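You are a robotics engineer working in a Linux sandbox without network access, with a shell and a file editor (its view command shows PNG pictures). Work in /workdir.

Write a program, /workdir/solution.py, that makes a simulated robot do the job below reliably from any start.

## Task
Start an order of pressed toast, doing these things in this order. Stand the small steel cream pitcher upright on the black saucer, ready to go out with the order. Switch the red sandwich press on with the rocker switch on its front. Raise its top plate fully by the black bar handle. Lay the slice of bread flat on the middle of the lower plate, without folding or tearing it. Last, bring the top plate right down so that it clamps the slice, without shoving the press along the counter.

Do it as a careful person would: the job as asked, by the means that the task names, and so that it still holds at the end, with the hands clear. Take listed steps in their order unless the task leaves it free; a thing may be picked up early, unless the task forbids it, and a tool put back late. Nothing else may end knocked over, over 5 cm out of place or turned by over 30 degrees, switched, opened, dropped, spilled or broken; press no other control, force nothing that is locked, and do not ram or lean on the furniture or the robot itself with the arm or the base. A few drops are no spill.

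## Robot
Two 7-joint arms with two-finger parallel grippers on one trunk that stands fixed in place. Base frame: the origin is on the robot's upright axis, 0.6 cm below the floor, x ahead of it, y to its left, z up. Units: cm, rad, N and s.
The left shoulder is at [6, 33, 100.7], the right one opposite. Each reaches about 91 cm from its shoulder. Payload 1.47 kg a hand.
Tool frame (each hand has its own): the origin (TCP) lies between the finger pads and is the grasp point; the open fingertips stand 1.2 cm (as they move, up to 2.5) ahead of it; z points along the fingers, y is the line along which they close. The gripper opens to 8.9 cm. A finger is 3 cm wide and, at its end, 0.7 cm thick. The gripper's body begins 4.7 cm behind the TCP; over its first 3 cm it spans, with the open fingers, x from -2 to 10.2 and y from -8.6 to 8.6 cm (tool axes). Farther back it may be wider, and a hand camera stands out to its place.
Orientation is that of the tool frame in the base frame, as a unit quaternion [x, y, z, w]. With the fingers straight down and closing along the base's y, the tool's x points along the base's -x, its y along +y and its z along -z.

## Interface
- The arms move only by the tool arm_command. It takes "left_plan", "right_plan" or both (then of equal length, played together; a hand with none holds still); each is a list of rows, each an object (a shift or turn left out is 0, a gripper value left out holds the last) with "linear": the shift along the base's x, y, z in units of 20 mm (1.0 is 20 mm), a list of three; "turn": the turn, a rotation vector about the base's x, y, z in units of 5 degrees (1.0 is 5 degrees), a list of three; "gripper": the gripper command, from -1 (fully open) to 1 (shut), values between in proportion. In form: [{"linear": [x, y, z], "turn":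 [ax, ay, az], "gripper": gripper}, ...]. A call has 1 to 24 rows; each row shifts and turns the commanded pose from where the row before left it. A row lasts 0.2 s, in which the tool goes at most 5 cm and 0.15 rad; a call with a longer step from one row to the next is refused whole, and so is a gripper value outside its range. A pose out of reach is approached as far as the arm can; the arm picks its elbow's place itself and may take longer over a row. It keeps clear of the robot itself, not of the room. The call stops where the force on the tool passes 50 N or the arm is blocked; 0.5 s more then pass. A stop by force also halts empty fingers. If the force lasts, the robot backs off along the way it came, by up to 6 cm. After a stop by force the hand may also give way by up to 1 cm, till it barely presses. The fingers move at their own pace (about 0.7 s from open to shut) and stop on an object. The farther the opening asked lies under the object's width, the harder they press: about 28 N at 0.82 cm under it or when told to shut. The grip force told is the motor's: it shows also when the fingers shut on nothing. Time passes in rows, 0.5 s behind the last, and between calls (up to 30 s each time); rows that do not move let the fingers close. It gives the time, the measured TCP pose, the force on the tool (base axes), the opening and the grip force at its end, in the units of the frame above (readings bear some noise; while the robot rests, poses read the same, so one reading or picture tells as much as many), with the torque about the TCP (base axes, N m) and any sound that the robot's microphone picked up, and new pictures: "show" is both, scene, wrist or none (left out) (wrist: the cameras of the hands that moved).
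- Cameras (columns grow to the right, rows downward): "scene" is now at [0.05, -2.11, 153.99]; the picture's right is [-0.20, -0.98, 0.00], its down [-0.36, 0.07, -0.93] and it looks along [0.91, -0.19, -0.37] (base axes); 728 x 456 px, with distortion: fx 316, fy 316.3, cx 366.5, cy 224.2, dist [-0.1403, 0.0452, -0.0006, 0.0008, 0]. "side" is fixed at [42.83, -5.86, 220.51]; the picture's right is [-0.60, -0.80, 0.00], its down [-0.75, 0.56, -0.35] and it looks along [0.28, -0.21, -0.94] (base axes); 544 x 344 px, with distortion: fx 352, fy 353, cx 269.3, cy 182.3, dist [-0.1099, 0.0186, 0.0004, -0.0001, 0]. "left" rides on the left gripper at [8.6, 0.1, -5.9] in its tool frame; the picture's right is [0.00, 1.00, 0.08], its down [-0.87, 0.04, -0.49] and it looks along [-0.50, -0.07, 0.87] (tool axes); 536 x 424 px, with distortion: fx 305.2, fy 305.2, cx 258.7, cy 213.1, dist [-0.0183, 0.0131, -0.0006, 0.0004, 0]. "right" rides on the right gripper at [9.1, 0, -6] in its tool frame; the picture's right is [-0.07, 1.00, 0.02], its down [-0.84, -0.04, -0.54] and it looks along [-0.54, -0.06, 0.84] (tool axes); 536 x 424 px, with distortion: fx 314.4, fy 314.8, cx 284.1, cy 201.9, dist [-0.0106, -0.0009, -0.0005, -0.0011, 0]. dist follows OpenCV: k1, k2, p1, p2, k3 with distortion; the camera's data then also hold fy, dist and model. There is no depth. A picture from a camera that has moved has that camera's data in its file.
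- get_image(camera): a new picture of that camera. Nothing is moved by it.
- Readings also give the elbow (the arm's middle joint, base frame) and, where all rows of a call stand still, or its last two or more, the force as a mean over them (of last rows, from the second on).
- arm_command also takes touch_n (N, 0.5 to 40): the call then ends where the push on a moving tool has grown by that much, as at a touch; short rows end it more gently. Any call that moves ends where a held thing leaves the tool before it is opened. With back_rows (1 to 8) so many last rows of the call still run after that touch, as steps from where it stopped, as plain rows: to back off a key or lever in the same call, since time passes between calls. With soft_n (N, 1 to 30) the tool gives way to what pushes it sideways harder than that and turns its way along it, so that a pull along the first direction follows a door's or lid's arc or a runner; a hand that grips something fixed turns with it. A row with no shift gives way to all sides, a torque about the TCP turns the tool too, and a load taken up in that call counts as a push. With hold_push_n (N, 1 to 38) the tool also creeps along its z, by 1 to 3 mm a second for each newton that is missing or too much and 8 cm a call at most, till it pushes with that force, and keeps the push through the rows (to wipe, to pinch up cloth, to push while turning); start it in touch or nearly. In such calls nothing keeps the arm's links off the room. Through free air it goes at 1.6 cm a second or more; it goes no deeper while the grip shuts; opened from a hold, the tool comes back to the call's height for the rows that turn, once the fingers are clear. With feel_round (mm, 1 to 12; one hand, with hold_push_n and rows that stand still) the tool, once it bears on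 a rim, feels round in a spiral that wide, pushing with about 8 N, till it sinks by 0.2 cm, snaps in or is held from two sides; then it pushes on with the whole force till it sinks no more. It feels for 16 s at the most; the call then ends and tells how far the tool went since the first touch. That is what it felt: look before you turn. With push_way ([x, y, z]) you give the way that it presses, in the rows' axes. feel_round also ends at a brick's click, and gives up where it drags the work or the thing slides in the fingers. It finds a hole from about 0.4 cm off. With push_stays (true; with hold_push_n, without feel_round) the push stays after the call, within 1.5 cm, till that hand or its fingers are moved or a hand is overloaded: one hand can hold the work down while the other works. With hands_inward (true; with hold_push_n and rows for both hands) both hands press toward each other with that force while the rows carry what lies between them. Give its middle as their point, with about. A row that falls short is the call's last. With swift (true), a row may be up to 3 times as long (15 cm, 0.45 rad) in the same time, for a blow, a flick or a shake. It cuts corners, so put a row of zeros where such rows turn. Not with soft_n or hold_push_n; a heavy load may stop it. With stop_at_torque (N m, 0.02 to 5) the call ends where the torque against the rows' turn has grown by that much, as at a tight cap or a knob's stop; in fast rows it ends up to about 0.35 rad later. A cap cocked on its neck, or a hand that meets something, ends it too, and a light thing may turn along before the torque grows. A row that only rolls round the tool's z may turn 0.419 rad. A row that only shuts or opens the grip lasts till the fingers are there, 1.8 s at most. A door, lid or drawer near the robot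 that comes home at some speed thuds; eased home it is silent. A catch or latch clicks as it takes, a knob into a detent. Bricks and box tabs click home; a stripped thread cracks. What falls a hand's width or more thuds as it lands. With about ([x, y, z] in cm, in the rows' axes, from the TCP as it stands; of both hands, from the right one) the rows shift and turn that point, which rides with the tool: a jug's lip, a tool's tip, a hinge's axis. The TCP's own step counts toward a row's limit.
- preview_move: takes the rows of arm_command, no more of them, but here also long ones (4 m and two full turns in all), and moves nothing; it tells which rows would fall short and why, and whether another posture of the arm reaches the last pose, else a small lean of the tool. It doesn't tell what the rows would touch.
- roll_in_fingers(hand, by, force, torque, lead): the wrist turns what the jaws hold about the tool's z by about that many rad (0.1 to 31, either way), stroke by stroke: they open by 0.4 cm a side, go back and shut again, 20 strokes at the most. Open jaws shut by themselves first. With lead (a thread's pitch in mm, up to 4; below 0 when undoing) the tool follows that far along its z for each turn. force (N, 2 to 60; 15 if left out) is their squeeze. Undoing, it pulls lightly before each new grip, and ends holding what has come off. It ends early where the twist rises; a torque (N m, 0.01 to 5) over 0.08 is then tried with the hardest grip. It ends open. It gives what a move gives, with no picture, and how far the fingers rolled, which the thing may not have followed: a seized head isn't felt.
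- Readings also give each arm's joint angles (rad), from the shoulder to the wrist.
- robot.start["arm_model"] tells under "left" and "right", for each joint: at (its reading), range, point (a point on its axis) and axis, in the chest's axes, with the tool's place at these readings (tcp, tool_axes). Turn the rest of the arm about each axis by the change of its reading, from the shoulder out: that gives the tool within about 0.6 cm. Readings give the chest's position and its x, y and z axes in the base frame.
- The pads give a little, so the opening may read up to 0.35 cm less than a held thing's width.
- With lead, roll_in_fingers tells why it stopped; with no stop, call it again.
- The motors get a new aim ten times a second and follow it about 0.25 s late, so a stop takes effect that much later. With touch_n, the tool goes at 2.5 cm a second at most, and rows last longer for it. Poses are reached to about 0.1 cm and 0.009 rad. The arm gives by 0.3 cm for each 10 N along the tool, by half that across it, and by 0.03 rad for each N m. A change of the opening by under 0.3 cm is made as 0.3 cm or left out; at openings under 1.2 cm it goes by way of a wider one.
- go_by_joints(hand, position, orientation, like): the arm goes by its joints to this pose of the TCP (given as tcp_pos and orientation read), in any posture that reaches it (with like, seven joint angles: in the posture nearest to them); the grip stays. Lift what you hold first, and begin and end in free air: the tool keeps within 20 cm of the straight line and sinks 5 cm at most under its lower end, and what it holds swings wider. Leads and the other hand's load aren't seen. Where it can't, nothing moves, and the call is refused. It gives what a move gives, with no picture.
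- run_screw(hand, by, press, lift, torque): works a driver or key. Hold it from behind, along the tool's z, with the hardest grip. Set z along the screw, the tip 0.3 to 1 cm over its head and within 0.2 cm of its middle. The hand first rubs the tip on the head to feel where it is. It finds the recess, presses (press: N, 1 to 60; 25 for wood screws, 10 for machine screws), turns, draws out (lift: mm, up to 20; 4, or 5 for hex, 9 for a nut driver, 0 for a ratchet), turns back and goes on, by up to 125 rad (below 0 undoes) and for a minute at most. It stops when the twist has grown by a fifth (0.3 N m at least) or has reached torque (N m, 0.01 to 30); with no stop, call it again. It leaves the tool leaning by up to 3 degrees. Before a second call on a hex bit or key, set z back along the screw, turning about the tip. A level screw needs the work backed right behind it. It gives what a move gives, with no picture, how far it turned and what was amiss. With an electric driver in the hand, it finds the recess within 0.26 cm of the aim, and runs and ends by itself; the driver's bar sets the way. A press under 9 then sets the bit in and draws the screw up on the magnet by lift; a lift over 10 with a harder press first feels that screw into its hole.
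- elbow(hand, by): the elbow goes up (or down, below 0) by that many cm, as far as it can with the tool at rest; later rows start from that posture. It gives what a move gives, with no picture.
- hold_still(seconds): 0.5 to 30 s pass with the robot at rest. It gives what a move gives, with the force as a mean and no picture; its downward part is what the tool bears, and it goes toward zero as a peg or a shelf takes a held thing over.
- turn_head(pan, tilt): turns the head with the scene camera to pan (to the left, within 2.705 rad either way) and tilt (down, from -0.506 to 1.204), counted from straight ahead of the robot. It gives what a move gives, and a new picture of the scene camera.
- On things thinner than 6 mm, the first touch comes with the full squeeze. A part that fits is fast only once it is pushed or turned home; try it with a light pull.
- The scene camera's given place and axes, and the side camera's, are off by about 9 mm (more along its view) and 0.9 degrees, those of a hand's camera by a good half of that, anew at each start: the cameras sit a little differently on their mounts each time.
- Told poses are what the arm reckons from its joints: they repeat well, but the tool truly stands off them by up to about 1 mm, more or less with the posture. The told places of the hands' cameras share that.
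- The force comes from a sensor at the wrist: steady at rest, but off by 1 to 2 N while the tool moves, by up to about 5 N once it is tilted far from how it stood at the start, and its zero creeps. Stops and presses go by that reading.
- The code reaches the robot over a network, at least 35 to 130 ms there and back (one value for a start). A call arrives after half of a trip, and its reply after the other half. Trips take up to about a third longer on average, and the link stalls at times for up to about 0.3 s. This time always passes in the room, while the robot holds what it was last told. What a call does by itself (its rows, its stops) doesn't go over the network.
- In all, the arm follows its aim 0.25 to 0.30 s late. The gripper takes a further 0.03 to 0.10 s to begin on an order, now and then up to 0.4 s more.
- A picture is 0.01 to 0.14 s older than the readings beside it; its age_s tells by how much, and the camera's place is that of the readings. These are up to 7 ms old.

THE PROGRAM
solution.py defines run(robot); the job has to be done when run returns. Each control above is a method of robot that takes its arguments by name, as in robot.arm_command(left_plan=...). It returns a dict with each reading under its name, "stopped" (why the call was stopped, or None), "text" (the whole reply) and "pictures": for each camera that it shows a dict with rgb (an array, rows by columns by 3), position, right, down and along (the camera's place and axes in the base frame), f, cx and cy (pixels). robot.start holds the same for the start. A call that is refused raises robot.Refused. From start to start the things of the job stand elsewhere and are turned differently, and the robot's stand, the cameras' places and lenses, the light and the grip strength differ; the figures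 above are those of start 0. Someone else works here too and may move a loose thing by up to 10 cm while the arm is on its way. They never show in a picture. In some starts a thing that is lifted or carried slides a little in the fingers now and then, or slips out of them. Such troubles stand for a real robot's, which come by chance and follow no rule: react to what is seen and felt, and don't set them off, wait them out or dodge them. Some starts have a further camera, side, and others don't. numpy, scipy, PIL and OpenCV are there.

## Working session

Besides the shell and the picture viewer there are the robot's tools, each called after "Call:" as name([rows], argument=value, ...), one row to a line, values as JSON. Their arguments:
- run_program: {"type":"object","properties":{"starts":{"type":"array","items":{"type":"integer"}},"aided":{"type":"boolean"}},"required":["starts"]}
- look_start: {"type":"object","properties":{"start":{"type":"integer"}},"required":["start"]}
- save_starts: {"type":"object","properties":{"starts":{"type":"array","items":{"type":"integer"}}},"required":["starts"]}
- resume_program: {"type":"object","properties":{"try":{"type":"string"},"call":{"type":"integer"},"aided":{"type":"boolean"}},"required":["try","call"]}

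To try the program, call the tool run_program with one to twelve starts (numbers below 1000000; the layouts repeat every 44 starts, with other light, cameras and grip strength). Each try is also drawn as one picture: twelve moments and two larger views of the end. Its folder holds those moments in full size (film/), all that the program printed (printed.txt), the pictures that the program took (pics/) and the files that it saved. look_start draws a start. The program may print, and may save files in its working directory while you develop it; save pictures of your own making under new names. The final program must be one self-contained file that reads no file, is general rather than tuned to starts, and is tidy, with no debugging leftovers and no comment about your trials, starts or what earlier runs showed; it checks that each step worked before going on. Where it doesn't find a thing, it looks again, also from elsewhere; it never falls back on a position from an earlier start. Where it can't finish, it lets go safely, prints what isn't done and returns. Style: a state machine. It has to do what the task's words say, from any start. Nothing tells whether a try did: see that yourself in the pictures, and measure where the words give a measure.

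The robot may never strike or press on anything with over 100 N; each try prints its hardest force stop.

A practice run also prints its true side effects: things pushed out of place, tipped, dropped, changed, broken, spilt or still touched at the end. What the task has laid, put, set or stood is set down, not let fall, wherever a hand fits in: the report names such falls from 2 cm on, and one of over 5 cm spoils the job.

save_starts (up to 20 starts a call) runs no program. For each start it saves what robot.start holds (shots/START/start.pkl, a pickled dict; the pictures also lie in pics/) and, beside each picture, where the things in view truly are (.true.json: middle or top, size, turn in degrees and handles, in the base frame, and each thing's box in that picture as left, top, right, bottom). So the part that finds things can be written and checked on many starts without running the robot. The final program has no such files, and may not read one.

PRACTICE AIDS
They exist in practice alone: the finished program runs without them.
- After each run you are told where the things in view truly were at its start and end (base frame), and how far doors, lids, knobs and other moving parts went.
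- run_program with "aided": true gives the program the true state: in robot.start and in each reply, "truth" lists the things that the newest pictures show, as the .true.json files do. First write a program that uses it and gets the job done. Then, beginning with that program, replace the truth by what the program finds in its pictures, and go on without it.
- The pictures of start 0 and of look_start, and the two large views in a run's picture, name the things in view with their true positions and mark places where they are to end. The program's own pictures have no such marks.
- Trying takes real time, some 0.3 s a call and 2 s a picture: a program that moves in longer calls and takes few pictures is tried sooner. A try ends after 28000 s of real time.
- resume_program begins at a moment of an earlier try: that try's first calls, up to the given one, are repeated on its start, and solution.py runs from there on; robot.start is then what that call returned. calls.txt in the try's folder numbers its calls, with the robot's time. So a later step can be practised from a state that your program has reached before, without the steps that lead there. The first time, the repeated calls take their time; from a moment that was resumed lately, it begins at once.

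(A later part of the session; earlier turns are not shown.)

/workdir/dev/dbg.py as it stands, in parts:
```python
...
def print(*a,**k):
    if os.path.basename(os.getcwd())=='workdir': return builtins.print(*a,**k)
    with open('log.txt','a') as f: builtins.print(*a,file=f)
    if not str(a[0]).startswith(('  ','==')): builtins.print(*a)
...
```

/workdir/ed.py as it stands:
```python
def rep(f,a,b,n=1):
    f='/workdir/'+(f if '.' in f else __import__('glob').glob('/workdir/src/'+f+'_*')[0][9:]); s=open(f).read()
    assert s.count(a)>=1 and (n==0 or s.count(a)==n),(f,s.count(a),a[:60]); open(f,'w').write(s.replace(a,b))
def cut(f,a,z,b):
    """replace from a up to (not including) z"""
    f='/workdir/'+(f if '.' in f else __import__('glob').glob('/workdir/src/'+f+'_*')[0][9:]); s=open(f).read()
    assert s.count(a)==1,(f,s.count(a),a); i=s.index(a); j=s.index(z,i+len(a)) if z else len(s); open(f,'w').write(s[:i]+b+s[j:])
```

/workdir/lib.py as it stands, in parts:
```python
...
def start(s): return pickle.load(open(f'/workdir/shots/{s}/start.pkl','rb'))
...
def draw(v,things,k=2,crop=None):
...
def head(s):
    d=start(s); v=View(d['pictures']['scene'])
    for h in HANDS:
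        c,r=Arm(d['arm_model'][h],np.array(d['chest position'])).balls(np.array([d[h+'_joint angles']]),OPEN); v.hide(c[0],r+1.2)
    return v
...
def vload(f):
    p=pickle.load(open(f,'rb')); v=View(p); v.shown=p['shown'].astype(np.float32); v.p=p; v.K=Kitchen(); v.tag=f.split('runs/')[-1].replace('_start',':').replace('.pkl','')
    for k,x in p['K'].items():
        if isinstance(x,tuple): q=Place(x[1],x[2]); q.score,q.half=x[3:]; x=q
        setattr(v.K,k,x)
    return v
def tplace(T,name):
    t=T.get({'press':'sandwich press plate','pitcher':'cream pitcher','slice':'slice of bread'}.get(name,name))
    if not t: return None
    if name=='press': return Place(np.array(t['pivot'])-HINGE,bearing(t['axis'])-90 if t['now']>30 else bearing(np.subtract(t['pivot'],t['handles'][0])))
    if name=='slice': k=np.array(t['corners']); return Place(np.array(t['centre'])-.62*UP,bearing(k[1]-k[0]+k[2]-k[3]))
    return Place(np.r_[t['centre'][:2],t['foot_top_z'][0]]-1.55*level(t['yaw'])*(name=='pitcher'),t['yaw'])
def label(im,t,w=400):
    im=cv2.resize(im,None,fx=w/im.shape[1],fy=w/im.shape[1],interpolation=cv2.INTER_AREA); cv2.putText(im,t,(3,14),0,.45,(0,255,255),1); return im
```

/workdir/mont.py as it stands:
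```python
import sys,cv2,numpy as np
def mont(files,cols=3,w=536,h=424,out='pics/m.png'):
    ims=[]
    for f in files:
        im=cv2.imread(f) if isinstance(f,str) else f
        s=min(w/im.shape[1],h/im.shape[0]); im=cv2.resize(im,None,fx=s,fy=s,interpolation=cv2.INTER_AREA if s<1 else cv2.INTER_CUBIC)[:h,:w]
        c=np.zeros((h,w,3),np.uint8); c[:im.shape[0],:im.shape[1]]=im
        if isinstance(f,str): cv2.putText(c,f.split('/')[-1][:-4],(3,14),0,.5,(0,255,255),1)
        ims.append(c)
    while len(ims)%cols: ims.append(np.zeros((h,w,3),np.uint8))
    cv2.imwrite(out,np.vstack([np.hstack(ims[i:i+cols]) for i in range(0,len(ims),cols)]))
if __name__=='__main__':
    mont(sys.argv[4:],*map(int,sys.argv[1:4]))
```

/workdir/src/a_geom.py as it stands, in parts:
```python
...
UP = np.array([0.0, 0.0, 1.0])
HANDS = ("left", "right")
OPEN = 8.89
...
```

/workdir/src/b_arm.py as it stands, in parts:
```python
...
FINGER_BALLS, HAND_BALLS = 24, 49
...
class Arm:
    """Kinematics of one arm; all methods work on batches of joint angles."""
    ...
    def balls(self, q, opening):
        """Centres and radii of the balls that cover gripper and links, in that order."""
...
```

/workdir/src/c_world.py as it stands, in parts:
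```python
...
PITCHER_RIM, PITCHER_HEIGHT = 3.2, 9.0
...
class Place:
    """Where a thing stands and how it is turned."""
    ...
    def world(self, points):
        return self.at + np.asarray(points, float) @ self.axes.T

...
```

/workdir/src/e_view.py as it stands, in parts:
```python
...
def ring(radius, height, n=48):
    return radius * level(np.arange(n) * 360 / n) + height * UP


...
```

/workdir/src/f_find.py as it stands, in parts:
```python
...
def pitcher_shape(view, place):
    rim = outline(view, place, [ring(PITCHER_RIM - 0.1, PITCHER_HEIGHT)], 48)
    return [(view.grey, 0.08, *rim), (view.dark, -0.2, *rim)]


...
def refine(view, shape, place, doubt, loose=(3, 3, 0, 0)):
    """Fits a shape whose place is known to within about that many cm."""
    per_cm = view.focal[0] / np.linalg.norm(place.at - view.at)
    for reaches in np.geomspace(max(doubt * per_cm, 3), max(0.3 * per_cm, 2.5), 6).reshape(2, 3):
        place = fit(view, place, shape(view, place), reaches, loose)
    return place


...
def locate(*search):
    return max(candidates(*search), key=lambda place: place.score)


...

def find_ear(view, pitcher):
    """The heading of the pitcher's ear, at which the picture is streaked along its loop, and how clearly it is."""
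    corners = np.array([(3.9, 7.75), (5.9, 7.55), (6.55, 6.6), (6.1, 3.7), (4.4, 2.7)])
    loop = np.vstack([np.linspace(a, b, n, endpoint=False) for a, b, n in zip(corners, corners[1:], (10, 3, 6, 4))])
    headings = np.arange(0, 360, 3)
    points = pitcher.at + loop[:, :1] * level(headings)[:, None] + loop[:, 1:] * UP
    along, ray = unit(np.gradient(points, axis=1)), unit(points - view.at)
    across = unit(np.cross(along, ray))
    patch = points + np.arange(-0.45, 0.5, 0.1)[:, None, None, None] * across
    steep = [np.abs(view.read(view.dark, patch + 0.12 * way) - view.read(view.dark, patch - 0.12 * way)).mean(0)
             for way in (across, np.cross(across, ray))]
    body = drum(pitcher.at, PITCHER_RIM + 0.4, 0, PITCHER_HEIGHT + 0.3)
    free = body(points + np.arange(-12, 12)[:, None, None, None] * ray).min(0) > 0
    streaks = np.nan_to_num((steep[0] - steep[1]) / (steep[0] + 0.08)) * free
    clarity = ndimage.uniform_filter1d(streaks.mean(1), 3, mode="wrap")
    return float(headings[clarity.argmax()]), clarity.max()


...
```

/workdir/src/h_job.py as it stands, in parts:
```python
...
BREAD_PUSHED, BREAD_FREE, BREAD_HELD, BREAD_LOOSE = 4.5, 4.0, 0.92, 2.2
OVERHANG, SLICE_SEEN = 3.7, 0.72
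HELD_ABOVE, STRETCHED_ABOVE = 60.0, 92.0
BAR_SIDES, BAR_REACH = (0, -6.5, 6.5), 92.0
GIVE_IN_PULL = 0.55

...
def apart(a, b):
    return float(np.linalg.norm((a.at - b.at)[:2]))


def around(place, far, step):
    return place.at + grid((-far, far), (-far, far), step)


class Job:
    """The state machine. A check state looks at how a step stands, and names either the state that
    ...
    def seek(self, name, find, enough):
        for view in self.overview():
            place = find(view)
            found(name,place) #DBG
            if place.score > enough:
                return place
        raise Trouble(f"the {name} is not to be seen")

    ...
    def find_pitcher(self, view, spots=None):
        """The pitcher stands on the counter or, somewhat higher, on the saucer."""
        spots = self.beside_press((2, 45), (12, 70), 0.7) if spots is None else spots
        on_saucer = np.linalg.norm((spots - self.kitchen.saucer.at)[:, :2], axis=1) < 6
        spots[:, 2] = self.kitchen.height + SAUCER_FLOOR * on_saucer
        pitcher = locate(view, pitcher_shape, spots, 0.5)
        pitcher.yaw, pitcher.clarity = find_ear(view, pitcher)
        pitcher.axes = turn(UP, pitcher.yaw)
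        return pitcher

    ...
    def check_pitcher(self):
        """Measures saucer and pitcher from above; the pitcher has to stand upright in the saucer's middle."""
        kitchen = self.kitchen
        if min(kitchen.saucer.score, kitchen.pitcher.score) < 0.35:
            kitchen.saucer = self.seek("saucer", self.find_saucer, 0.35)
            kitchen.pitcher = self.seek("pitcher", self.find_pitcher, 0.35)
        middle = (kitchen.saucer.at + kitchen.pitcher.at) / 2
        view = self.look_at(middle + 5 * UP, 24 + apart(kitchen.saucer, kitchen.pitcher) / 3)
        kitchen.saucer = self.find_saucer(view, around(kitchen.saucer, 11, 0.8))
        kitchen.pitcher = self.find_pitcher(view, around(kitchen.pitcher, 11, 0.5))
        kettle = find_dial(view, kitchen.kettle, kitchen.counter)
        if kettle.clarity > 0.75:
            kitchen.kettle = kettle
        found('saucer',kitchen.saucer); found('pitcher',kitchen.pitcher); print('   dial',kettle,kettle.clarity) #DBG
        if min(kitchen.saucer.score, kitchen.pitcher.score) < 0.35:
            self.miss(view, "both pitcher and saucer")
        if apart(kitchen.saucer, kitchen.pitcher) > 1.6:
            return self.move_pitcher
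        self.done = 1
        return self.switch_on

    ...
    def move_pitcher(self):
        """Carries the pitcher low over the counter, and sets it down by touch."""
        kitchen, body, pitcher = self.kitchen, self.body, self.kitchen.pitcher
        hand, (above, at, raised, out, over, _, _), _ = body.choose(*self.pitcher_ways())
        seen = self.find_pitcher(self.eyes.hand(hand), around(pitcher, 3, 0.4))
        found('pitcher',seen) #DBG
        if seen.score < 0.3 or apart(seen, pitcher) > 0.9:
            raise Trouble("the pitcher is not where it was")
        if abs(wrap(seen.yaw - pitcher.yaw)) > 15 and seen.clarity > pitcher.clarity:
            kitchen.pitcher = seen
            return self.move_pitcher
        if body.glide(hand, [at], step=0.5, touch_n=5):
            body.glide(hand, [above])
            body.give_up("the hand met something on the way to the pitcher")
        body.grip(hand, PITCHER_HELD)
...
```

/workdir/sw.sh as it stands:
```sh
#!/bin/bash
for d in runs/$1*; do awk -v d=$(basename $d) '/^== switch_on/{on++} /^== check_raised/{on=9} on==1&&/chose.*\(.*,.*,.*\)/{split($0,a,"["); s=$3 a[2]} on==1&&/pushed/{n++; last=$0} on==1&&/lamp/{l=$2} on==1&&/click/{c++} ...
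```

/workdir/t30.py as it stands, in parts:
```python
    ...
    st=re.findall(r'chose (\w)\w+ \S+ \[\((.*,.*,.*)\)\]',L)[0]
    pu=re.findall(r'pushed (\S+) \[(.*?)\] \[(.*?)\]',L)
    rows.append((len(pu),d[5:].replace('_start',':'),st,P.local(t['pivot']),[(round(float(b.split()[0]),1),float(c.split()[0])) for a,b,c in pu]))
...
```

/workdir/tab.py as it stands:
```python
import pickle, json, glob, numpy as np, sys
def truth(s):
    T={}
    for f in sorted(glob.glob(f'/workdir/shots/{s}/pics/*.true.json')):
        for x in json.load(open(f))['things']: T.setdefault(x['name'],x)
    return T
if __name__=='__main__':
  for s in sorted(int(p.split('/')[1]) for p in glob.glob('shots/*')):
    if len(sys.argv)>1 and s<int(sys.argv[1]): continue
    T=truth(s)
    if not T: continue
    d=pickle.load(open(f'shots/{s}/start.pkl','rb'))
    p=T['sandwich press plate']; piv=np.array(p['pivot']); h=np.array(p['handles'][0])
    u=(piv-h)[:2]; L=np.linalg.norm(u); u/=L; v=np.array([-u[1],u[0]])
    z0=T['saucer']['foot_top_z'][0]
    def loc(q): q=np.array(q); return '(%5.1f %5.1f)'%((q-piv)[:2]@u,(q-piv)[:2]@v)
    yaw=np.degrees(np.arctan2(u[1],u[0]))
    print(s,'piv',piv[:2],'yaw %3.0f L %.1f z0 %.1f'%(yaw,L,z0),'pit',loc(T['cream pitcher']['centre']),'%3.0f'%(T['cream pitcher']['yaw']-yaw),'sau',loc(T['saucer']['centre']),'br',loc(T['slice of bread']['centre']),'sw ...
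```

```bash
cd /workdir && ./sw.sh 054 | cut -c1-150; grep -c "no route\|refused\|POSTURE\|LED off" runs/054*/log.txt | grep -v ":0" | tr '\n' ' '; echo; sed -n '/== check_pitcher/,/== switch_on/p' runs/054_start279/log.txt | grep -v fingers | tr -s ' ' | cut -c1-150; python3 - <<'E'
import glob,re,collections,numpy as np
S=collections.defaultdict(list)
for f in glob.glob('/workdir/runs/04[6-9]*/log.txt')+glob.glob('/workdir/runs/054*/log.txt'):
    st=''
    if '049_start229' in f or '049_start235' in f: continue
    for l in open(f):
        if l.startswith('=='): st=l.split()[1]
        m=re.match(r'\s+found (\w+) <.*> (\S+)',l)
        if m and m[1] not in('kettle',): S[st,m[1]].append((float(m[2]),f.split('/')[-2]))
for k,v in S.items(): v.sort(); print(k,len(v),'median',v[len(v)//2][0],v[:3])
E
for d in runs/054*; do echo -n $(basename $d) $(sed -n '/== lay_slice/,/== check_slice/p' $d/log.txt | grep -h "shut w\|up w\|lost w" | awk '{print $1,$3,$5}' | tr '\n' '|') " "; done
```

```text
054_start229 1 1 210.16931 5.09(30, 20, -45)] pushed 0.2 [-1.28 0.83 0.4 ] [ 0.85 -0.07 -0.2 ]
054_start235 1 1 219.6212 4.35(30, 20, -45)] pushed 0.2 [-0.17 0.97 -0.4 ] [ 1.15 -0.1 -0.25]
054_start236 1 183.44154 3.98(50, 20, -30)] 
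054_start240 2 1 210.81665 3.31(40, 20, -45)] pushed 0.4 [-0.55 0.77 -1.2 ] [ 1.34 -0.07 -0.4 ]
054_start241 2 1 181.96806 4.02(50, 25, -45)] pushed 0.4 [-3.65 -0.54 2.4 ] [ 1.51 0.01 -0.28]
054_start242 2 1 215.59921 4.76(30, 20, -45)] pushed 0.4 [-5.66 -0.05 1.2 ] [ 1.18 -0.07 -0.29]
054_start243 1 1 206.10924 3.22(50, 20, -30)] pushed 0.2 [-4.34 0.01 2. ] [ 1.09 -0.05 -0.15]
054_start246 1 1 194.7106 3.74(30, 20, -45)] pushed 0.2 [-0.93 1.34 0.7 ] [ 1.15 -0.01 -0.23]
054_start249 1 1 204.82779 3.27(40, 20, -45)] pushed 0.2 [-1.52 -0.32 0.7 ] [ 0.86 0.01 -0.21]
054_start273 1 1 218.24567 5.2(30, 20, -45)] pushed 0.2 [-3.48 -3.24 -1.9 ] [ 1.45 0.17 -0.19]
054_start275 1 1 166.89383 4.18(50, 20, -30)] pushed 0.2 [-3.31 -0.92 1.2 ] [ 1.04 0.05 -0.16]
054_start279 2 1 203.7449 4.44(30, 20, -45)] pushed 0.4 [-4.09 -0.88 2. ] [ 0.86 0.05 -0.36]
runs/054_start229/log.txt:3 runs/054_start235/log.txt:3 runs/054_start236/log.txt:3 runs/054_start242/log.txt:8 runs/054_start243/log.txt:5 runs/054_start273/log.txt:2 runs/054_start279/log.txt:4 
== check_pitcher call 17 t 40.6 real 66
 chose right 0.26 [(0, 70)] [-0.65 -0.64 0.74 2.21 -0.13 0.9 0.88]
 found saucer <[ 61.48 -29.03 90.41] 0.0> 0.66 err [ 0.18 -0.13 0.01] 0.0
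 found pitcher <[ 58.67 -48.88 90.41] 45.0> 0.56 err [ 0.39 -0.01 0.01] -4.0
 dial <[ 86.21 -44.22 90.53] 115.2> 1.1214734
== move_pitcher call 22 t 47.7 real 79
 chose right 2.0 [(90, 79, 7.4)] [-0.98 0.21 0.68 1.61 0.04 1.29 -1.17]
 found pitcher <[ 58.25 -48.91 90.41] 48.0> 0.69 err [-0.04 -0.04 0.01] -1.0
 stopped: stopped in row 18 (right hand): the held thing left the tool; the commanded pose is now the measured one [array([0.1, 0. , 0.1])]
 lost w 5.15 g 0.0 F [0.1 0. 0.1] (array([-8.54, -4.06, 9.48]), array([15.66, 44. , 0.69]))
move_pitcher: stopped in row 18 (right hand): the held thing left the tool; the commanded pose is now the measured one
== check_pitcher call 32 t 67.2 real 172
 chose right 0.34 [(0, 70)] [ 1.04 -0.37 -0.47 2.14 -0.93 1.26 1.58]
 found saucer <[ 61.5 -29.02 90.41] 0.0> 0.75 err [ 0.2 -0.12 0.01] 0.0
 found pitcher <[ 59.36 -41.1 90.41] 60.0> 0.43 err [ 1.23 -0.7 0.61] 9.0
 dial <[ 86.21 -44.22 90.53] 116.2> 1.12501
== move_pitcher call 37 t 73.7 real 186
 chose right 1.61 [(90, 65, 7.4)] [ 1.48 -0.86 -1.36 1.85 -0.58 1.18 -0.63]
 found pitcher <[ 59.14 -40.96 90.41] 51.0> 0.52 err [ 1.02 -0.55 0.61] 0.0
 found saucer <[ 61.3 -28.95 90.41] -0.0> 0.56 err [ 0. -0.05 0.01] 0.0
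 stopped: stopped in row 19 (right hand): TOUCH [array([-0.2, -0.3, -2. ])]
 sunk -0.02
== check_pitcher call 48 t 96.9 real 272
 chose right 0.27 [(0, 70)] [ 1.54 -0.33 -0.89 2.08 -1.03 1.31 1.7 ]
 found saucer <[ 61.57 -28.97 90.41] 0.0> 0.64 err [ 0.27 -0.07 0.01] 0.0
 found pitcher <[ 61.4 -28.92 91.31] 33.0> 0.51 err [ 0.4 -0.08 0.01] 0.0
 dial <[ 86.21 -44.22 90.53] 116.2> 1.1387411
== switch_on call 52 t 101.8 real 281
('survey', 'press') 52 median 0.59 [(0.3, '046_start112'), (0.3, '047_start112'), (0.36, '054_start242')]
('survey', 'counter') 52 median 0.98 [(0.81, '054_start279'), (0.82, '048_start52'), (0.82, '054_start235')]
('survey', 'bowl') 52 median 0.86 [(0.1, '049_start238'), (0.1, '054_start235'), (0.1, '054_start279')]
('align', 'press') 104 median 0.66 [(0.47, '047_start118'), (0.5, '046_start119'), (0.5, '046_start159')]
('align', 'counter') 52 median 0.99 [(0.93, '054_start242'), (0.94, '046_start112'), (0.94, '047_start112')]
('align', 'bowl') 104 median 0.95 [(0.55, '046_start119'), (0.55, '046_start119'), (0.81, '048_start163')]
('check_pitcher', 'saucer') 111 median 0.61 [(0.45, '046_start159'), (0.5, '048_start52'), (0.5, '049_start234')]
('check_pitcher', 'pitcher') 111 median 0.57 [(0.4, '054_start249'), (0.43, '054_start279'), (0.48, '047_start138')]
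('move_pitcher', 'pitcher') 61 median 0.66 [(0.32, '054_start249'), (0.52, '054_start279'), (0.53, '049_start234')]
('move_pitcher', 'saucer') 51 median 0.54 [(0.13, '054_start240'), (0.14, '054_start236'), (0.15, '049_start236')]
('switch_on', 'press') 61 median 0.71 [(0.44, '048_start63'), (0.44, '048_start63'), (0.45, '048_start63')]
('check_raised', 'press') 110 median 0.78 [(0.55, '047_start118'), (0.55, '048_start52'), (0.58, '048_start200')]
('check_slice', 'slice') 99 median 1.0 [(0.67, '048_start200'), (0.93, '048_start200'), (0.99, '046_start105')]
('slide_to_edge', 'slice') 98 median 1.0 [(0.91, '049_start221'), (0.95, '054_start240'), (0.97, '046_start160')]
('lay_slice', 'slice') 49 median 0.91 [(0.83, '054_start229'), (0.86, '049_start223'), (0.87, '046_start143')]
('check_slice', 'press') 48 median 0.86 [(0.62, '046_start164'), (0.65, '046_start178'), (0.65, '047_start118')]
054_start229 shut 0.96 1.8|up 0.92 1.7|  054_start235 shut 0.96 2.7|up 0.96 2.2|  054_start236 shut 1.01 2.1|up 0.94 2.1|  054_start240 shut 0.95 2.1|up 0.93 1.6|  054_start241 shut 0.97 1.9|up 0.94 2.2|  054_start242 shut 0.95 2.1|up 0.95 1.6|  054_start243 shut 0.96 2.3|up 0.92 1.9|  054_start246 shut 0.68 3.4|up 0.68 3.1|  054_start249 shut 0.97 2.1|up 0.94 1.6|  054_start273 shut 0.68 4.0|up 0.64 2.5|  054_start275 shut 0.92 2.5|up 0.92 2.1|  054_start279 shut 1.01 2.3|up 0.97 1.8|  
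```

```bash
cd /workdir && export OMP_NUM_THREADS=1 OPENBLAS_NUM_THREADS=1; grep "found pitcher\|fingers" runs/054_start249/log.txt | head -8; cat > t36.py <<'E'
from lib import *
ims=[]
for f in sorted(glob.glob('runs/054_start249/v0[457]*'))+sorted(glob.glob('runs/054_start279/v0[78]*'))+sorted(glob.glob('runs/054_start240/v06*')):
    v=vload(f); t=tplace(v.p['truth'],'pitcher')
    p=locate(v,pitcher_shape,around(t,3,.4),.5); print(f,p.at-t.at,p.score, refine(v,pitcher_shape,p,.5,(3,3,.5,0)).score)
    ims.append(label(draw(v,[p.world(pitcher_shape(v,p)[0][2][::3])],3,110),v.tag,400))
mont(ims,3,400,400)
E
python3 t36.py; grep -B1 -A1 "no route\|refused\|POSTURE\|LED off" runs/054_start242/log.txt runs/054_start243/log.txt -h | tr -s ' ' | cut -c1-150 | head -50
```

```text
   fingers left [-0.6   0.16  1.2 ] 0.81
   fingers left [-0.62  0.15  1.21] 0.81
   found pitcher <[75.29 11.31 91.41] 108.0> 0.56  err [0.23 0.26 0.11] -3.0
   fingers left [-0.63  0.18  1.21] 0.93
   found pitcher <[75.82 11.19 91.41] 114.0> 0.32  err [0.76 0.13 0.11] 3.0
   fingers left [-0.61  0.13  1.21] 0.8
   found pitcher <[58.29 32.67 92.31] 117.0> 0.40  err [ 0.76 -0.07  0.11] 7.0
   fingers left [-0.65  0.19  1.18] 0.81
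runs/054_start249/v04_check_pitcher_left.pkl [ 0.28  0.01 -0.  ] 0.566090144450836 0.6680698716957787
runs/054_start249/v05_move_pitcher_left.pkl [0.02 0.05 0.  ] 0.5585663399422734 0.6945117691408434
runs/054_start249/v07_check_pitcher_left.pkl [ 0.78 -0.01  0.  ] 0.37548860846202925 0.4083586711978456
runs/054_start279/v07_check_pitcher_right.pkl [ 1.44 -1.22  0.  ] 0.4637163953882832 0.46097880694219445
runs/054_start279/v08_move_pitcher_right.pkl [ 0.6  -0.85  0.  ] 0.3797507595681688 0.6865995325284064
runs/054_start240/v06_move_pitcher_left.pkl [-0.04 -1.24 -0.  ] 0.3994636336272796 0.4123614207217408
 rest left 0.21 34.5 12.4 [-0.23 -0.33 0.18 1.77 0. 1.29 0. ]
 POSTURE 24 32 [-1.65 -1.04 0.56 1.54 -0.01 1.71 -0.47] [-0.69 -0.38 -0.09 0.04 0.57 -0.18 -0.48]
 POSTURE 32 32 [-1.75 -1.39 0.59 1.65 0. 1.52 0. ] [-1.95 -1.21 0.12 0.14 1.42 -0.95 -0.89]
 POSTURE 16 16 [ 0.35 -0.93 -0.61 1.84 0. 0.85 0. ] [ 0.43 -0.21 -0.09 0.03 -0.53 -0.1 0.34]
 LED off [ 0.43 -0.21 -0.09 0.03 -0.53 -0.1 0.34]
 rest right 3.31 2.8 7.2 [ 0.35 -0.93 -0.61 1.84 0. 0.85 0. ]
--
== switch_on call 41 t 85.5 real 136
 POSTURE 16 16 [-0.23 -1.18 -0.31 2.36 -0.55 1.24 0.34] [ 1.06 -0.13 -0.38 -0.01 -0.93 0.08 0.8 ]
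 POSTURE 16 16 [-0.02 -1.24 -0.34 2.34 -0.7 1.35 0.47] [ 0.48 -0.12 -0.1 -0.04 -0.38 0.21 0.33]
 LED off [ 0.48 -0.12 -0.1 -0.04 -0.38 0.21 0.33]
 chose right 0.3 [(0, 70)] [-0.02 -1.24 -0.34 2.34 -0.7 1.35 0.47]
--
== raise_plate call 66 t 125.4 real 191
 POSTURE 16 21 [-0.98 -0.93 -0.83 2.54 -1.51 -0.36 -0.35] [ 0.96 -0.42 -0.6 0.05 -0.16 0.67 -0.2 ]
 chose right 4.42 (0, 20, 10, -90, 15, 0.5) [-1.08 -0.87 -1.03 2.88 -2.38 -0.77 -0.35]
--
 found bowl <[81.27 9.52 88.98] 0.0> 0.94 
 POSTURE 8 16 [ 0.89 -0.7 -0.44 1.31 -0.07 1.82 -1.2 ] [ 0.95 -0.22 -0.17 0.04 -0.58 -0.13 0.45]
 POSTURE 8 8 [ 0.68 -1.12 -0.62 1.83 0. 1.02 0. ] [ 2.61 -1.41 -1.79 0.97 2.13 2.61 -2.71]
 rest left 1.85 7.2 18.6 [ 0.55 -0.93 -0.11 1.5 0. 1.31 0. ]
--
 found press <[70.45 43.82 90.8 ] 51.7> 0.76 err [ 0.05 0.02 -0.05] -0.1
 POSTURE 8 8 [ 0.54 -0.93 -0.12 1.5 0.02 1.31 -0.01] [ 0.98 -0.13 0.07 0.06 -0.9 -0.33 0.51]
 chose right 3.22 [(50, 20, -30)] [-0.23 0.94 0.88 1.37 0.67 0.96 -2.35]
--
== check_raised call 83 t 157.2 real 241
 POSTURE 16 16 [ 0.54 -0.93 -0.12 1.5 0.02 1.31 -0.01] [ 0.98 -0.13 0.07 0.06 -0.91 -0.33 0.52]
 plate 0.00 0.92 [0.1 0.75]
--
== check_lowered call 143 t 270.5 real 762
 POSTURE 16 16 [ 0.54 -0.93 -0.12 1.5 0.02 1.31 -0.01] [ 0.98 -0.13 0.07 0.07 -0.9 -0.33 0.51]
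 plate 0.97 0.45 [0.45]
```

View /workdir/pics/m.png

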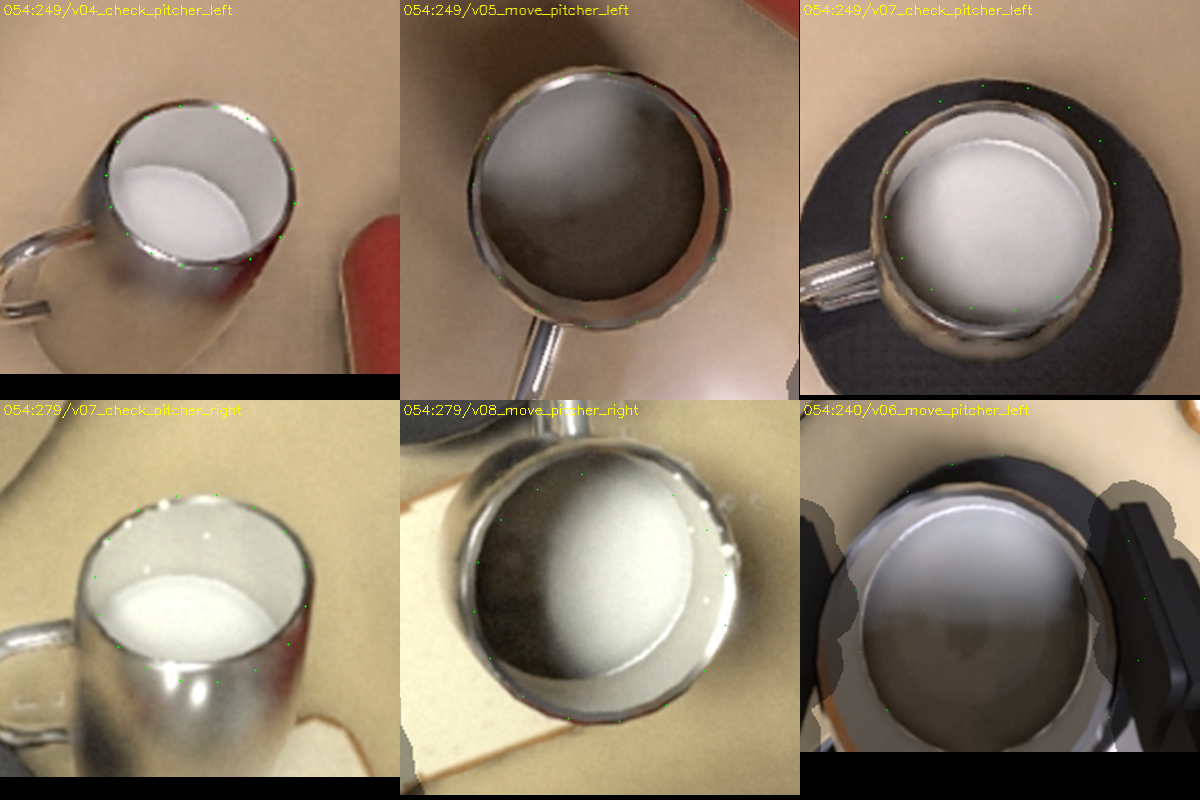

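```bash
cd /workdir && export OMP_NUM_THREADS=1 OPENBLAS_NUM_THREADS=1; cat > t40.py <<'E'
from lib import *
import multiprocessing, os
fs=[]
for d in sorted(glob.glob('runs/03[789]*')+glob.glob('runs/04[2-9]*')+glob.glob('runs/054*')):
    c=sorted(glob.glob(d+'/v*_check_pitcher_[lr]*'))
    fs+=c[:1]+c[1:][-1:]+sorted(glob.glob(d+'/v*_move_pitcher_[lr]*'))[:1]
def sharpen(v,p):
    best=max((refine(v,pitcher_shape,Place(p.at+s),.3,(3,3,.3,0)) for s in np.vstack([0*UP,ring(.7,0,6)])),key=lambda q:q.score)
    ray=best.at+PITCHER_HEIGHT*UP-v.at
    best.at+=(p.at[2]-best.at[2])*ray/ray[2]
    return best
def one(f):
    v=vload(f); T=v.p['truth']; K=v.K
    t=tplace(T,'pitcher')
    if not t: return None
    j=Job.__new__(Job); j.kitchen=K; K.saucer=tplace(T,'saucer') or K.saucer
    p=j.find_pitcher(v,around(K.pitcher,11,.5) if 'check' in f else around(K.pitcher,3,.4)); q=sharpen(v,p)
    s=around(K.pitcher,14,.7); s=s[np.linalg.norm((s-t.at)[:,:2],axis=1)>8]; n=j.find_pitcher(v,s)
    return v.tag,np.array([apart(p,t),p.score,apart(q,t),q.score,n.score,sharpen(v,n).score])
with multiprocessing.Pool(2) as P: R=[r for r in P.map(one,fs) if r]
A=np.array([r[1] for r in R]); print(len(A)); print(np.percentile(A,[0,2,10,50,90,98,100],axis=0))
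for r in R:
    if max(r[1][[0,2]])>.65 or min(r[1][[1,3]])<.45: print(*r)
E
timeout 570 python3 t40.py
```

```text
255
[[0.01 0.32 0.02 0.53 0.08 0.08]
 [0.03 0.48 0.02 0.56 0.13 0.15]
 [0.06 0.52 0.06 0.59 0.17 0.18]
 [0.19 0.59 0.18 0.63 0.21 0.22]
 [0.41 0.68 0.38 0.74 0.3  0.32]
 [0.6  0.73 0.53 0.8  0.36 0.41]
 [0.78 0.78 0.71 0.85 0.41 0.44]]
037:13/v05_move_pitcher_left [0.62 0.34 0.09 0.76 0.09 0.12]
037:46/v04_check_pitcher_left [0.68 0.63 0.71 0.64 0.22 0.23]
039:29/v07_check_pitcher_left [0.5  0.42 0.16 0.61 0.32 0.41]
047:118/v04_check_pitcher_left [0.63 0.56 0.7  0.59 0.25 0.26]
054:249/v07_check_pitcher_left [0.77 0.4  0.11 0.67 0.27 0.31]
054:249/v05_move_pitcher_left [0.78 0.32 0.11 0.69 0.22 0.23]
```

```bash
cd /workdir && export OMP_NUM_THREADS=1 OPENBLAS_NUM_THREADS=1; python3 - <<'E'
from ed import *
rep('f','''def find_ear(''','''def settle_rim(view, rough):
    """Fits the pitcher's rim from all round a rough place and at any size near its own, so as not to rest on a false edge."""
    pitcher = max((refine(view, pitcher_shape, Place(rough.at + shift), 0.3, (3, 3, 0.3, 0))
                   for shift in (0 * UP, *ring(0.7, 0, 6))), key=lambda place: place.score)
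    ray = pitcher.at + PITCHER_HEIGHT * UP - view.at
    pitcher.at += (rough.at[2] - pitcher.at[2]) * ray / ray[2]
    return pitcher


def find_ear(''')
rep('h','pitcher = locate(view, pitcher_shape, spots, 0.5)','pitcher = settle_rim(view, locate(view, pitcher_shape, spots, 0.5))')
rep('h','''        if min(kitchen.saucer.score, kitchen.pitcher.score) < 0.35:
            kitchen.saucer = self.seek("saucer", self.find_saucer, 0.35)
            kitchen.pitcher = self.seek("pitcher", self.find_pitcher, 0.35)''','''        if kitchen.saucer.score < SAUCER_SEEN or kitchen.pitcher.score < PITCHER_SEEN:
            kitchen.saucer = self.seek("saucer", self.find_saucer, SAUCER_SEEN)
            kitchen.pitcher = self.seek("pitcher", self.find_pitcher, PITCHER_SEEN - 0.05)''')
rep('h','''        if min(kitchen.saucer.score, kitchen.pitcher.score) < 0.35:''','''        if kitchen.saucer.score < SAUCER_SEEN or kitchen.pitcher.score < PITCHER_SEEN:''')
rep('h','if seen.score < 0.3 or apart(seen, pitcher) > 0.9:','if seen.score < PITCHER_SEEN or apart(seen, pitcher) > 0.9:')
rep('h','''OVERHANG, SLICE_SEEN = 3.7, 0.72
''','''SAUCER_SEEN, PITCHER_SEEN, SLICE_SEEN = 0.35, 0.42, 0.72
''')
rep('h','''GIVE_IN_PULL = 0.55''','''OVERHANG, GIVE_IN_PULL = 3.7, 0.55''')
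E
cat > t41.py <<'E'
from lib import *
import re
d=start(0); A={h:Arm(d['arm_model'][h],np.array(d['chest position'])) for h in HANDS}
print(A['right'].limits.T)
rows=[]
for f in sorted(glob.glob('runs/0[345]*/log.txt')):
    for l in open(f):
        if 'POSTURE' in l:
            a=[np.array(x.split(),float) for x in re.findall(r'\[(.*?)\]',l)]
            if len(a)==2 and len(a[0])==7: rows.append((f[5:-8],*a))
seen=set()
for f,q,e in rows:
    k=tuple(q[:4].round(1))
    if k in seen: continue
    seen.add(k); c=A['right'].balls(np.array([q,q-e]),OPEN)[0][:,HAND_BALLS:]
    print(f.replace('_start',':'),q[:6].round(1),'dev %.1f'%abs(e).max(),'elbow',c[0,4:6].mean(0).round(),c[1,4:6].mean(0).round(),'wrist',c[0,12].round())
E
python3 t41.py | tr -s ' ' | sed 's/\. / /g'
```

```text
[[-3.05 -2.02 -3.05 -0.05 -3.05 -1.66 -3.05]
 [ 3.05 2.06 3.05 3.16 3.05 3.11 3.05]]
032:18 [ 0.2 -0.9 -0.4 1.9 0 1.5] dev 0.4 elbow [-13 -42 122.] [-12 -33 124.] wrist [ 11 -47 147.]
032:18 [ 1.2 -0 -0.4 2.4 2.1 -1.3] dev 0.4 elbow [ 11 -31 130.] [ 11 -30 130.] wrist [ 29 -6 112.]
032:6 [ 0.6 -0 0.9 2.2 -1.1 1.2] dev 0.3 elbow [ 8 -28 130.] [ 8 -28 130.] wrist [ 7 4 118.]
032:9 [-0.4 -1.4 -0 2.4 -0.2 1.4] dev 2.7 elbow [-20 -23 112.] [ 2 -14 124.] wrist [ 5 -32 135.]
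032:9 [ 1.5 -0 -0.4 2.3 2.2 -1.4] dev 0.5 elbow [ 10 -29 130.] [ 10 -29 130.] wrist [ 24 -1 113.]
034:15 [-0.5 -1.2 -0.1 2.5 -0.2 1.2] dev 2.5 elbow [-19 -23 115.] [ 4 -16 125.] wrist [ 9 -36 133.]
034:15 [-0.2 -1.2 -0.8 2.4 -1.1 0.4] dev 1.4 elbow [-21 -32 114.] [ 3 -25 129.] wrist [ 3 -55 126.]
034:15 [-0.2 -1.1 -1.4 2.4 -1.8 -0.4] dev 3.4 elbow [-21 -33 113.] [-14 -24 121.] wrist [ -6 -64 110.]
034:15 [-0 -0.8 -0.8 2 -1.3 -0.2] dev 0.4 elbow [-14 -37 123.] [ -8 -32 127.] wrist [ 8 -61 136.]
034:15 [-0.7 -1.2 -0.5 2.6 -1 0.4] dev 1.4 elbow [-16 -20 115.] [ 6 -17 126.] wrist [ 4 -46 125.]
034:47 [ 0.3 0 0.9 2.1 -1.1 1.2] dev 0.4 elbow [ 10 -29 130.] [ 10 -29 130.] wrist [ 20 3 118.]
034:62 [-0.4 -0.8 0 1.6 0 1 ] dev 0.4 elbow [-11 -28 125.] [-11 -36 125.] wrist [ 9 -32 154.]
034:62 [-0.7 -1.2 -0.4 2.6 -0.9 0.4] dev 1.4 elbow [-15 -19 116.] [ 9 -17 126.] wrist [ 4 -46 126.]
037:18 [ 0.8 -0.7 -0.4 1.3 -0.1 1.8] dev 0.9 elbow [ -2 -48 125.] [ -5 -35 128.] wrist [ 13 -45 157.]
037:18 [ 0.7 -1.1 -0.6 1.8 0 1 ] dev 2.7 elbow [-11 -52 116.] [ 5 -46 128.] wrist [ 12 -57 143.]
037:48 [-0.2 -1 -0.6 2.4 -1 0.5] dev 1.4 elbow [-18 -33 119.] [ 5 -24 129.] wrist [ 9 -53 129.]
037:48 [-0.5 -1 -0.2 2.6 -0.8 0.4] dev 0.4 elbow [-14 -25 121.] [-10 -20 122.] wrist [ 13 -45 128.]
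037:50 [ 0.6 -0 0.9 2.1 -1.1 1.2] dev 0.3 elbow [ 8 -28 130.] [ 8 -28 130.] wrist [ 8 5 118.]
038:20 [ 0.2 0 -0.3 2.2 0.4 0 ] dev 0.3 elbow [ 11 -35 130.] [ 12 -35 130.] wrist [ 44 -36 117.]
038:23 [ 0.5 -0.9 -0.1 1.5 0 1.3] dev 1.0 elbow [-10 -46 122.] [-11 -28 125.] wrist [ 1 -41 155.]
038:24 [-0.5 -1 0.5 2.5 0.8 0.4] dev 0.5 elbow [-12 -22 122.] [-13 -28 124.] wrist [ 23 -22 128.]
039:33 [ 1.5 -1 -0.4 1.7 -0.4 0.8] dev 0.8 elbow [ 8 -55 120.] [ -2 -49 125.] wrist [ 22 -40 149.]
039:33 [ 1.4 -1.2 -0.1 1.5 0 0.9] dev 1.0 elbow [ 4 -58 116.] [ -9 -50 120.] wrist [ 5 -57 151.]
042:110 [-1.8 -1.4 0.6 1.6 0 1.5] dev 1.0 elbow [ 12 -6 111.] [ 1 -22 128.] wrist [ 34 -10 139.]
042:110 [ 0.4 -0.9 -0.6 1.8 0 0.8] dev 0.9 elbow [-13 -45 121.] [ -6 -29 128.] wrist [ 12 -55 144.]
042:110 [-2 -1.3 0.4 1.6 0 0.7] dev 0.6 elbow [ 17 -9 114.] [ 9 -9 118.] wrist [ 29 -17 146.]
042:110 [-0.2 -1.2 -0.3 2.4 -0.6 1.2] dev 1.1 elbow [-20 -31 116.] [ -2 -11 120.] wrist [ 7 -43 135.]
042:110 [-0.6 -1.5 -1.1 2.6 -0.2 0.9] dev 0.3 elbow [-21 -21 104.] [-18 -19 111.] wrist [-10 -52 115.]
042:110 [-1 -0.9 -0.9 2.6 -1.5 -0.4] dev 3.3 elbow [-11 -18 120.] [ 4 -12 122.] wrist [ -8 -52 116.]
042:22 [-0.6 -1.1 -0.2 2.4 -0.3 1.1] dev 0.7 elbow [-16 -23 118.] [ -2 -11 120.] wrist [ 8 -42 135.]
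042:330 [-0.8 -1.1 -0.5 2.6 -0.9 0.4] dev 1.6 elbow [-14 -19 117.] [ 6 -20 128.] wrist [ 1 -49 126.]
042:66 [-1.6 -1 0.5 1.5 -0 1.7] dev 0.7 elbow [ 8 -11 121.] [ -1 -21 127.] wrist [ 28 -18 149.]
046:119 [ 0.5 0.2 0.6 2.4 -0.3 -1 ] dev 2.3 elbow [ 16 -27 128.] [ -3 -8 114.] wrist [ 24 -2 104.]
046:119 [ 0.9 0.3 -0.2 2.6 -0.8 -1.2] dev 1.8 elbow [ 17 -25 127.] [ 7 -7 115.] wrist [ 27 -15 95.]
046:138 [ 1.2 -1.2 -0.4 1.9 0 1.3] dev 0.6 elbow [ 0 -59 114.] [ -9 -50 120.] wrist [ 16 -51 144.]
046:139 [ 1 0 -0.1 2 2.2 -0.7] dev 0.5 elbow [ 11 -29 130.] [ 12 -30 130.] wrist [ 32 -2 123.]
046:160 [ 1 -1 -0 1.7 -0 0.8] dev 1.2 elbow [ -3 -53 121.] [-15 -35 122.] wrist [ 3 -39 153.]
047:156 [-0.5 -1 0.9 2.6 1.7 -0.3] dev 0.5 elbow [-12 -20 121.] [-11 -18 120.] wrist [ 24 -17 120.]
048:52 [ 0.8 -1.2 -0.2 2.3 -1 1.8] dev 1.0 elbow [-10 -53 116.] [-17 -29 119.] wrist [ 13 -36 137.]
048:77 [ 1.4 -1.2 -0.1 1.4 0 0.9] dev 1.8 elbow [ 4 -58 116.] [ -9 -37 126.] wrist [ 5 -57 151.]
049:182 [ 0.8 0 -0.7 1.9 1.6 2.1] dev 0.3 elbow [ 12 -34 130.] [ 12 -34 130.] wrist [ 47 -31 127.]
049:221 [-0.6 0 0.1 2.2 -1.1 -0.4] dev 0.3 elbow [ 10 -37 130.] [ 10 -37 130.] wrist [ 40 -49 116.]
049:224 [-0.6 -1 -0.2 2.6 -0.8 0.4] dev 0.5 elbow [-14 -24 121.] [-10 -19 122.] wrist [ 13 -45 128.]
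049:229 [-0.4 -1.2 0.2 2.4 -0.3 1.4] dev 2.9 elbow [-18 -23 115.] [ -8 -33 127.] wrist [ 10 -28 136.]
049:235 [-0.2 -1.3 -0.2 2.5 -0.5 1.3] dev 2.6 elbow [-21 -32 114.] [ 4 -16 125.] wrist [ 8 -37 134.]
049:235 [-0.7 -1.1 -0.4 2.6 -1 0.4] dev 1.3 elbow [-15 -21 118.] [ 8 -18 126.] wrist [ 6 -48 125.]
049:238 [-0.5 -1.1 -0.6 2.6 -1.5 0.4] dev 1.1 elbow [-17 -24 117.] [ 4 -17 126.] wrist [ 5 -50 125.]
054:229 [-0.4 -1.2 -0.7 2.3 -0.1 1 ] dev 0.4 elbow [-20 -27 114.] [-14 -21 119.] wrist [ -4 -52 132.]
054:236 [ 0.4 -0.4 0.2 2.3 -0 -0.2] dev 0.6 elbow [ 2 -36 130.] [ 2 -36 130.] wrist [ 30 -16 126.]
054:242 [-1.6 -1 0.6 1.5 -0 1.7] dev 0.7 elbow [ 9 -11 120.] [ -1 -21 127.] wrist [ 29 -18 148.]
054:242 [-0 -1.2 -0.3 2.3 -0.7 1.4] dev 0.5 elbow [-20 -36 114.] [-17 -24 118.] wrist [ 7 -44 135.]
054:242 [-1 -0.9 -0.8 2.5 -1.5 -0.4] dev 1.0 elbow [-11 -17 120.] [ 7 -22 129.] wrist [ -8 -52 120.]
054:243 [ 0.9 -0.7 -0.4 1.3 -0.1 1.8] dev 0.9 elbow [ -1 -48 126.] [ -4 -36 129.] wrist [ 15 -45 157.]
054:273 [-1.1 -0.8 -0.3 2.5 -1.2 -0 ] dev 1.0 elbow [ -6 -18 124.] [ 2 -18 126.] wrist [ 6 -51 128.]
054:279 [ 0.7 -1.2 -0.2 2.3 -1 1.9] dev 0.5 elbow [-11 -52 116.] [-18 -40 118.] wrist [ 12 -36 136.]
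```

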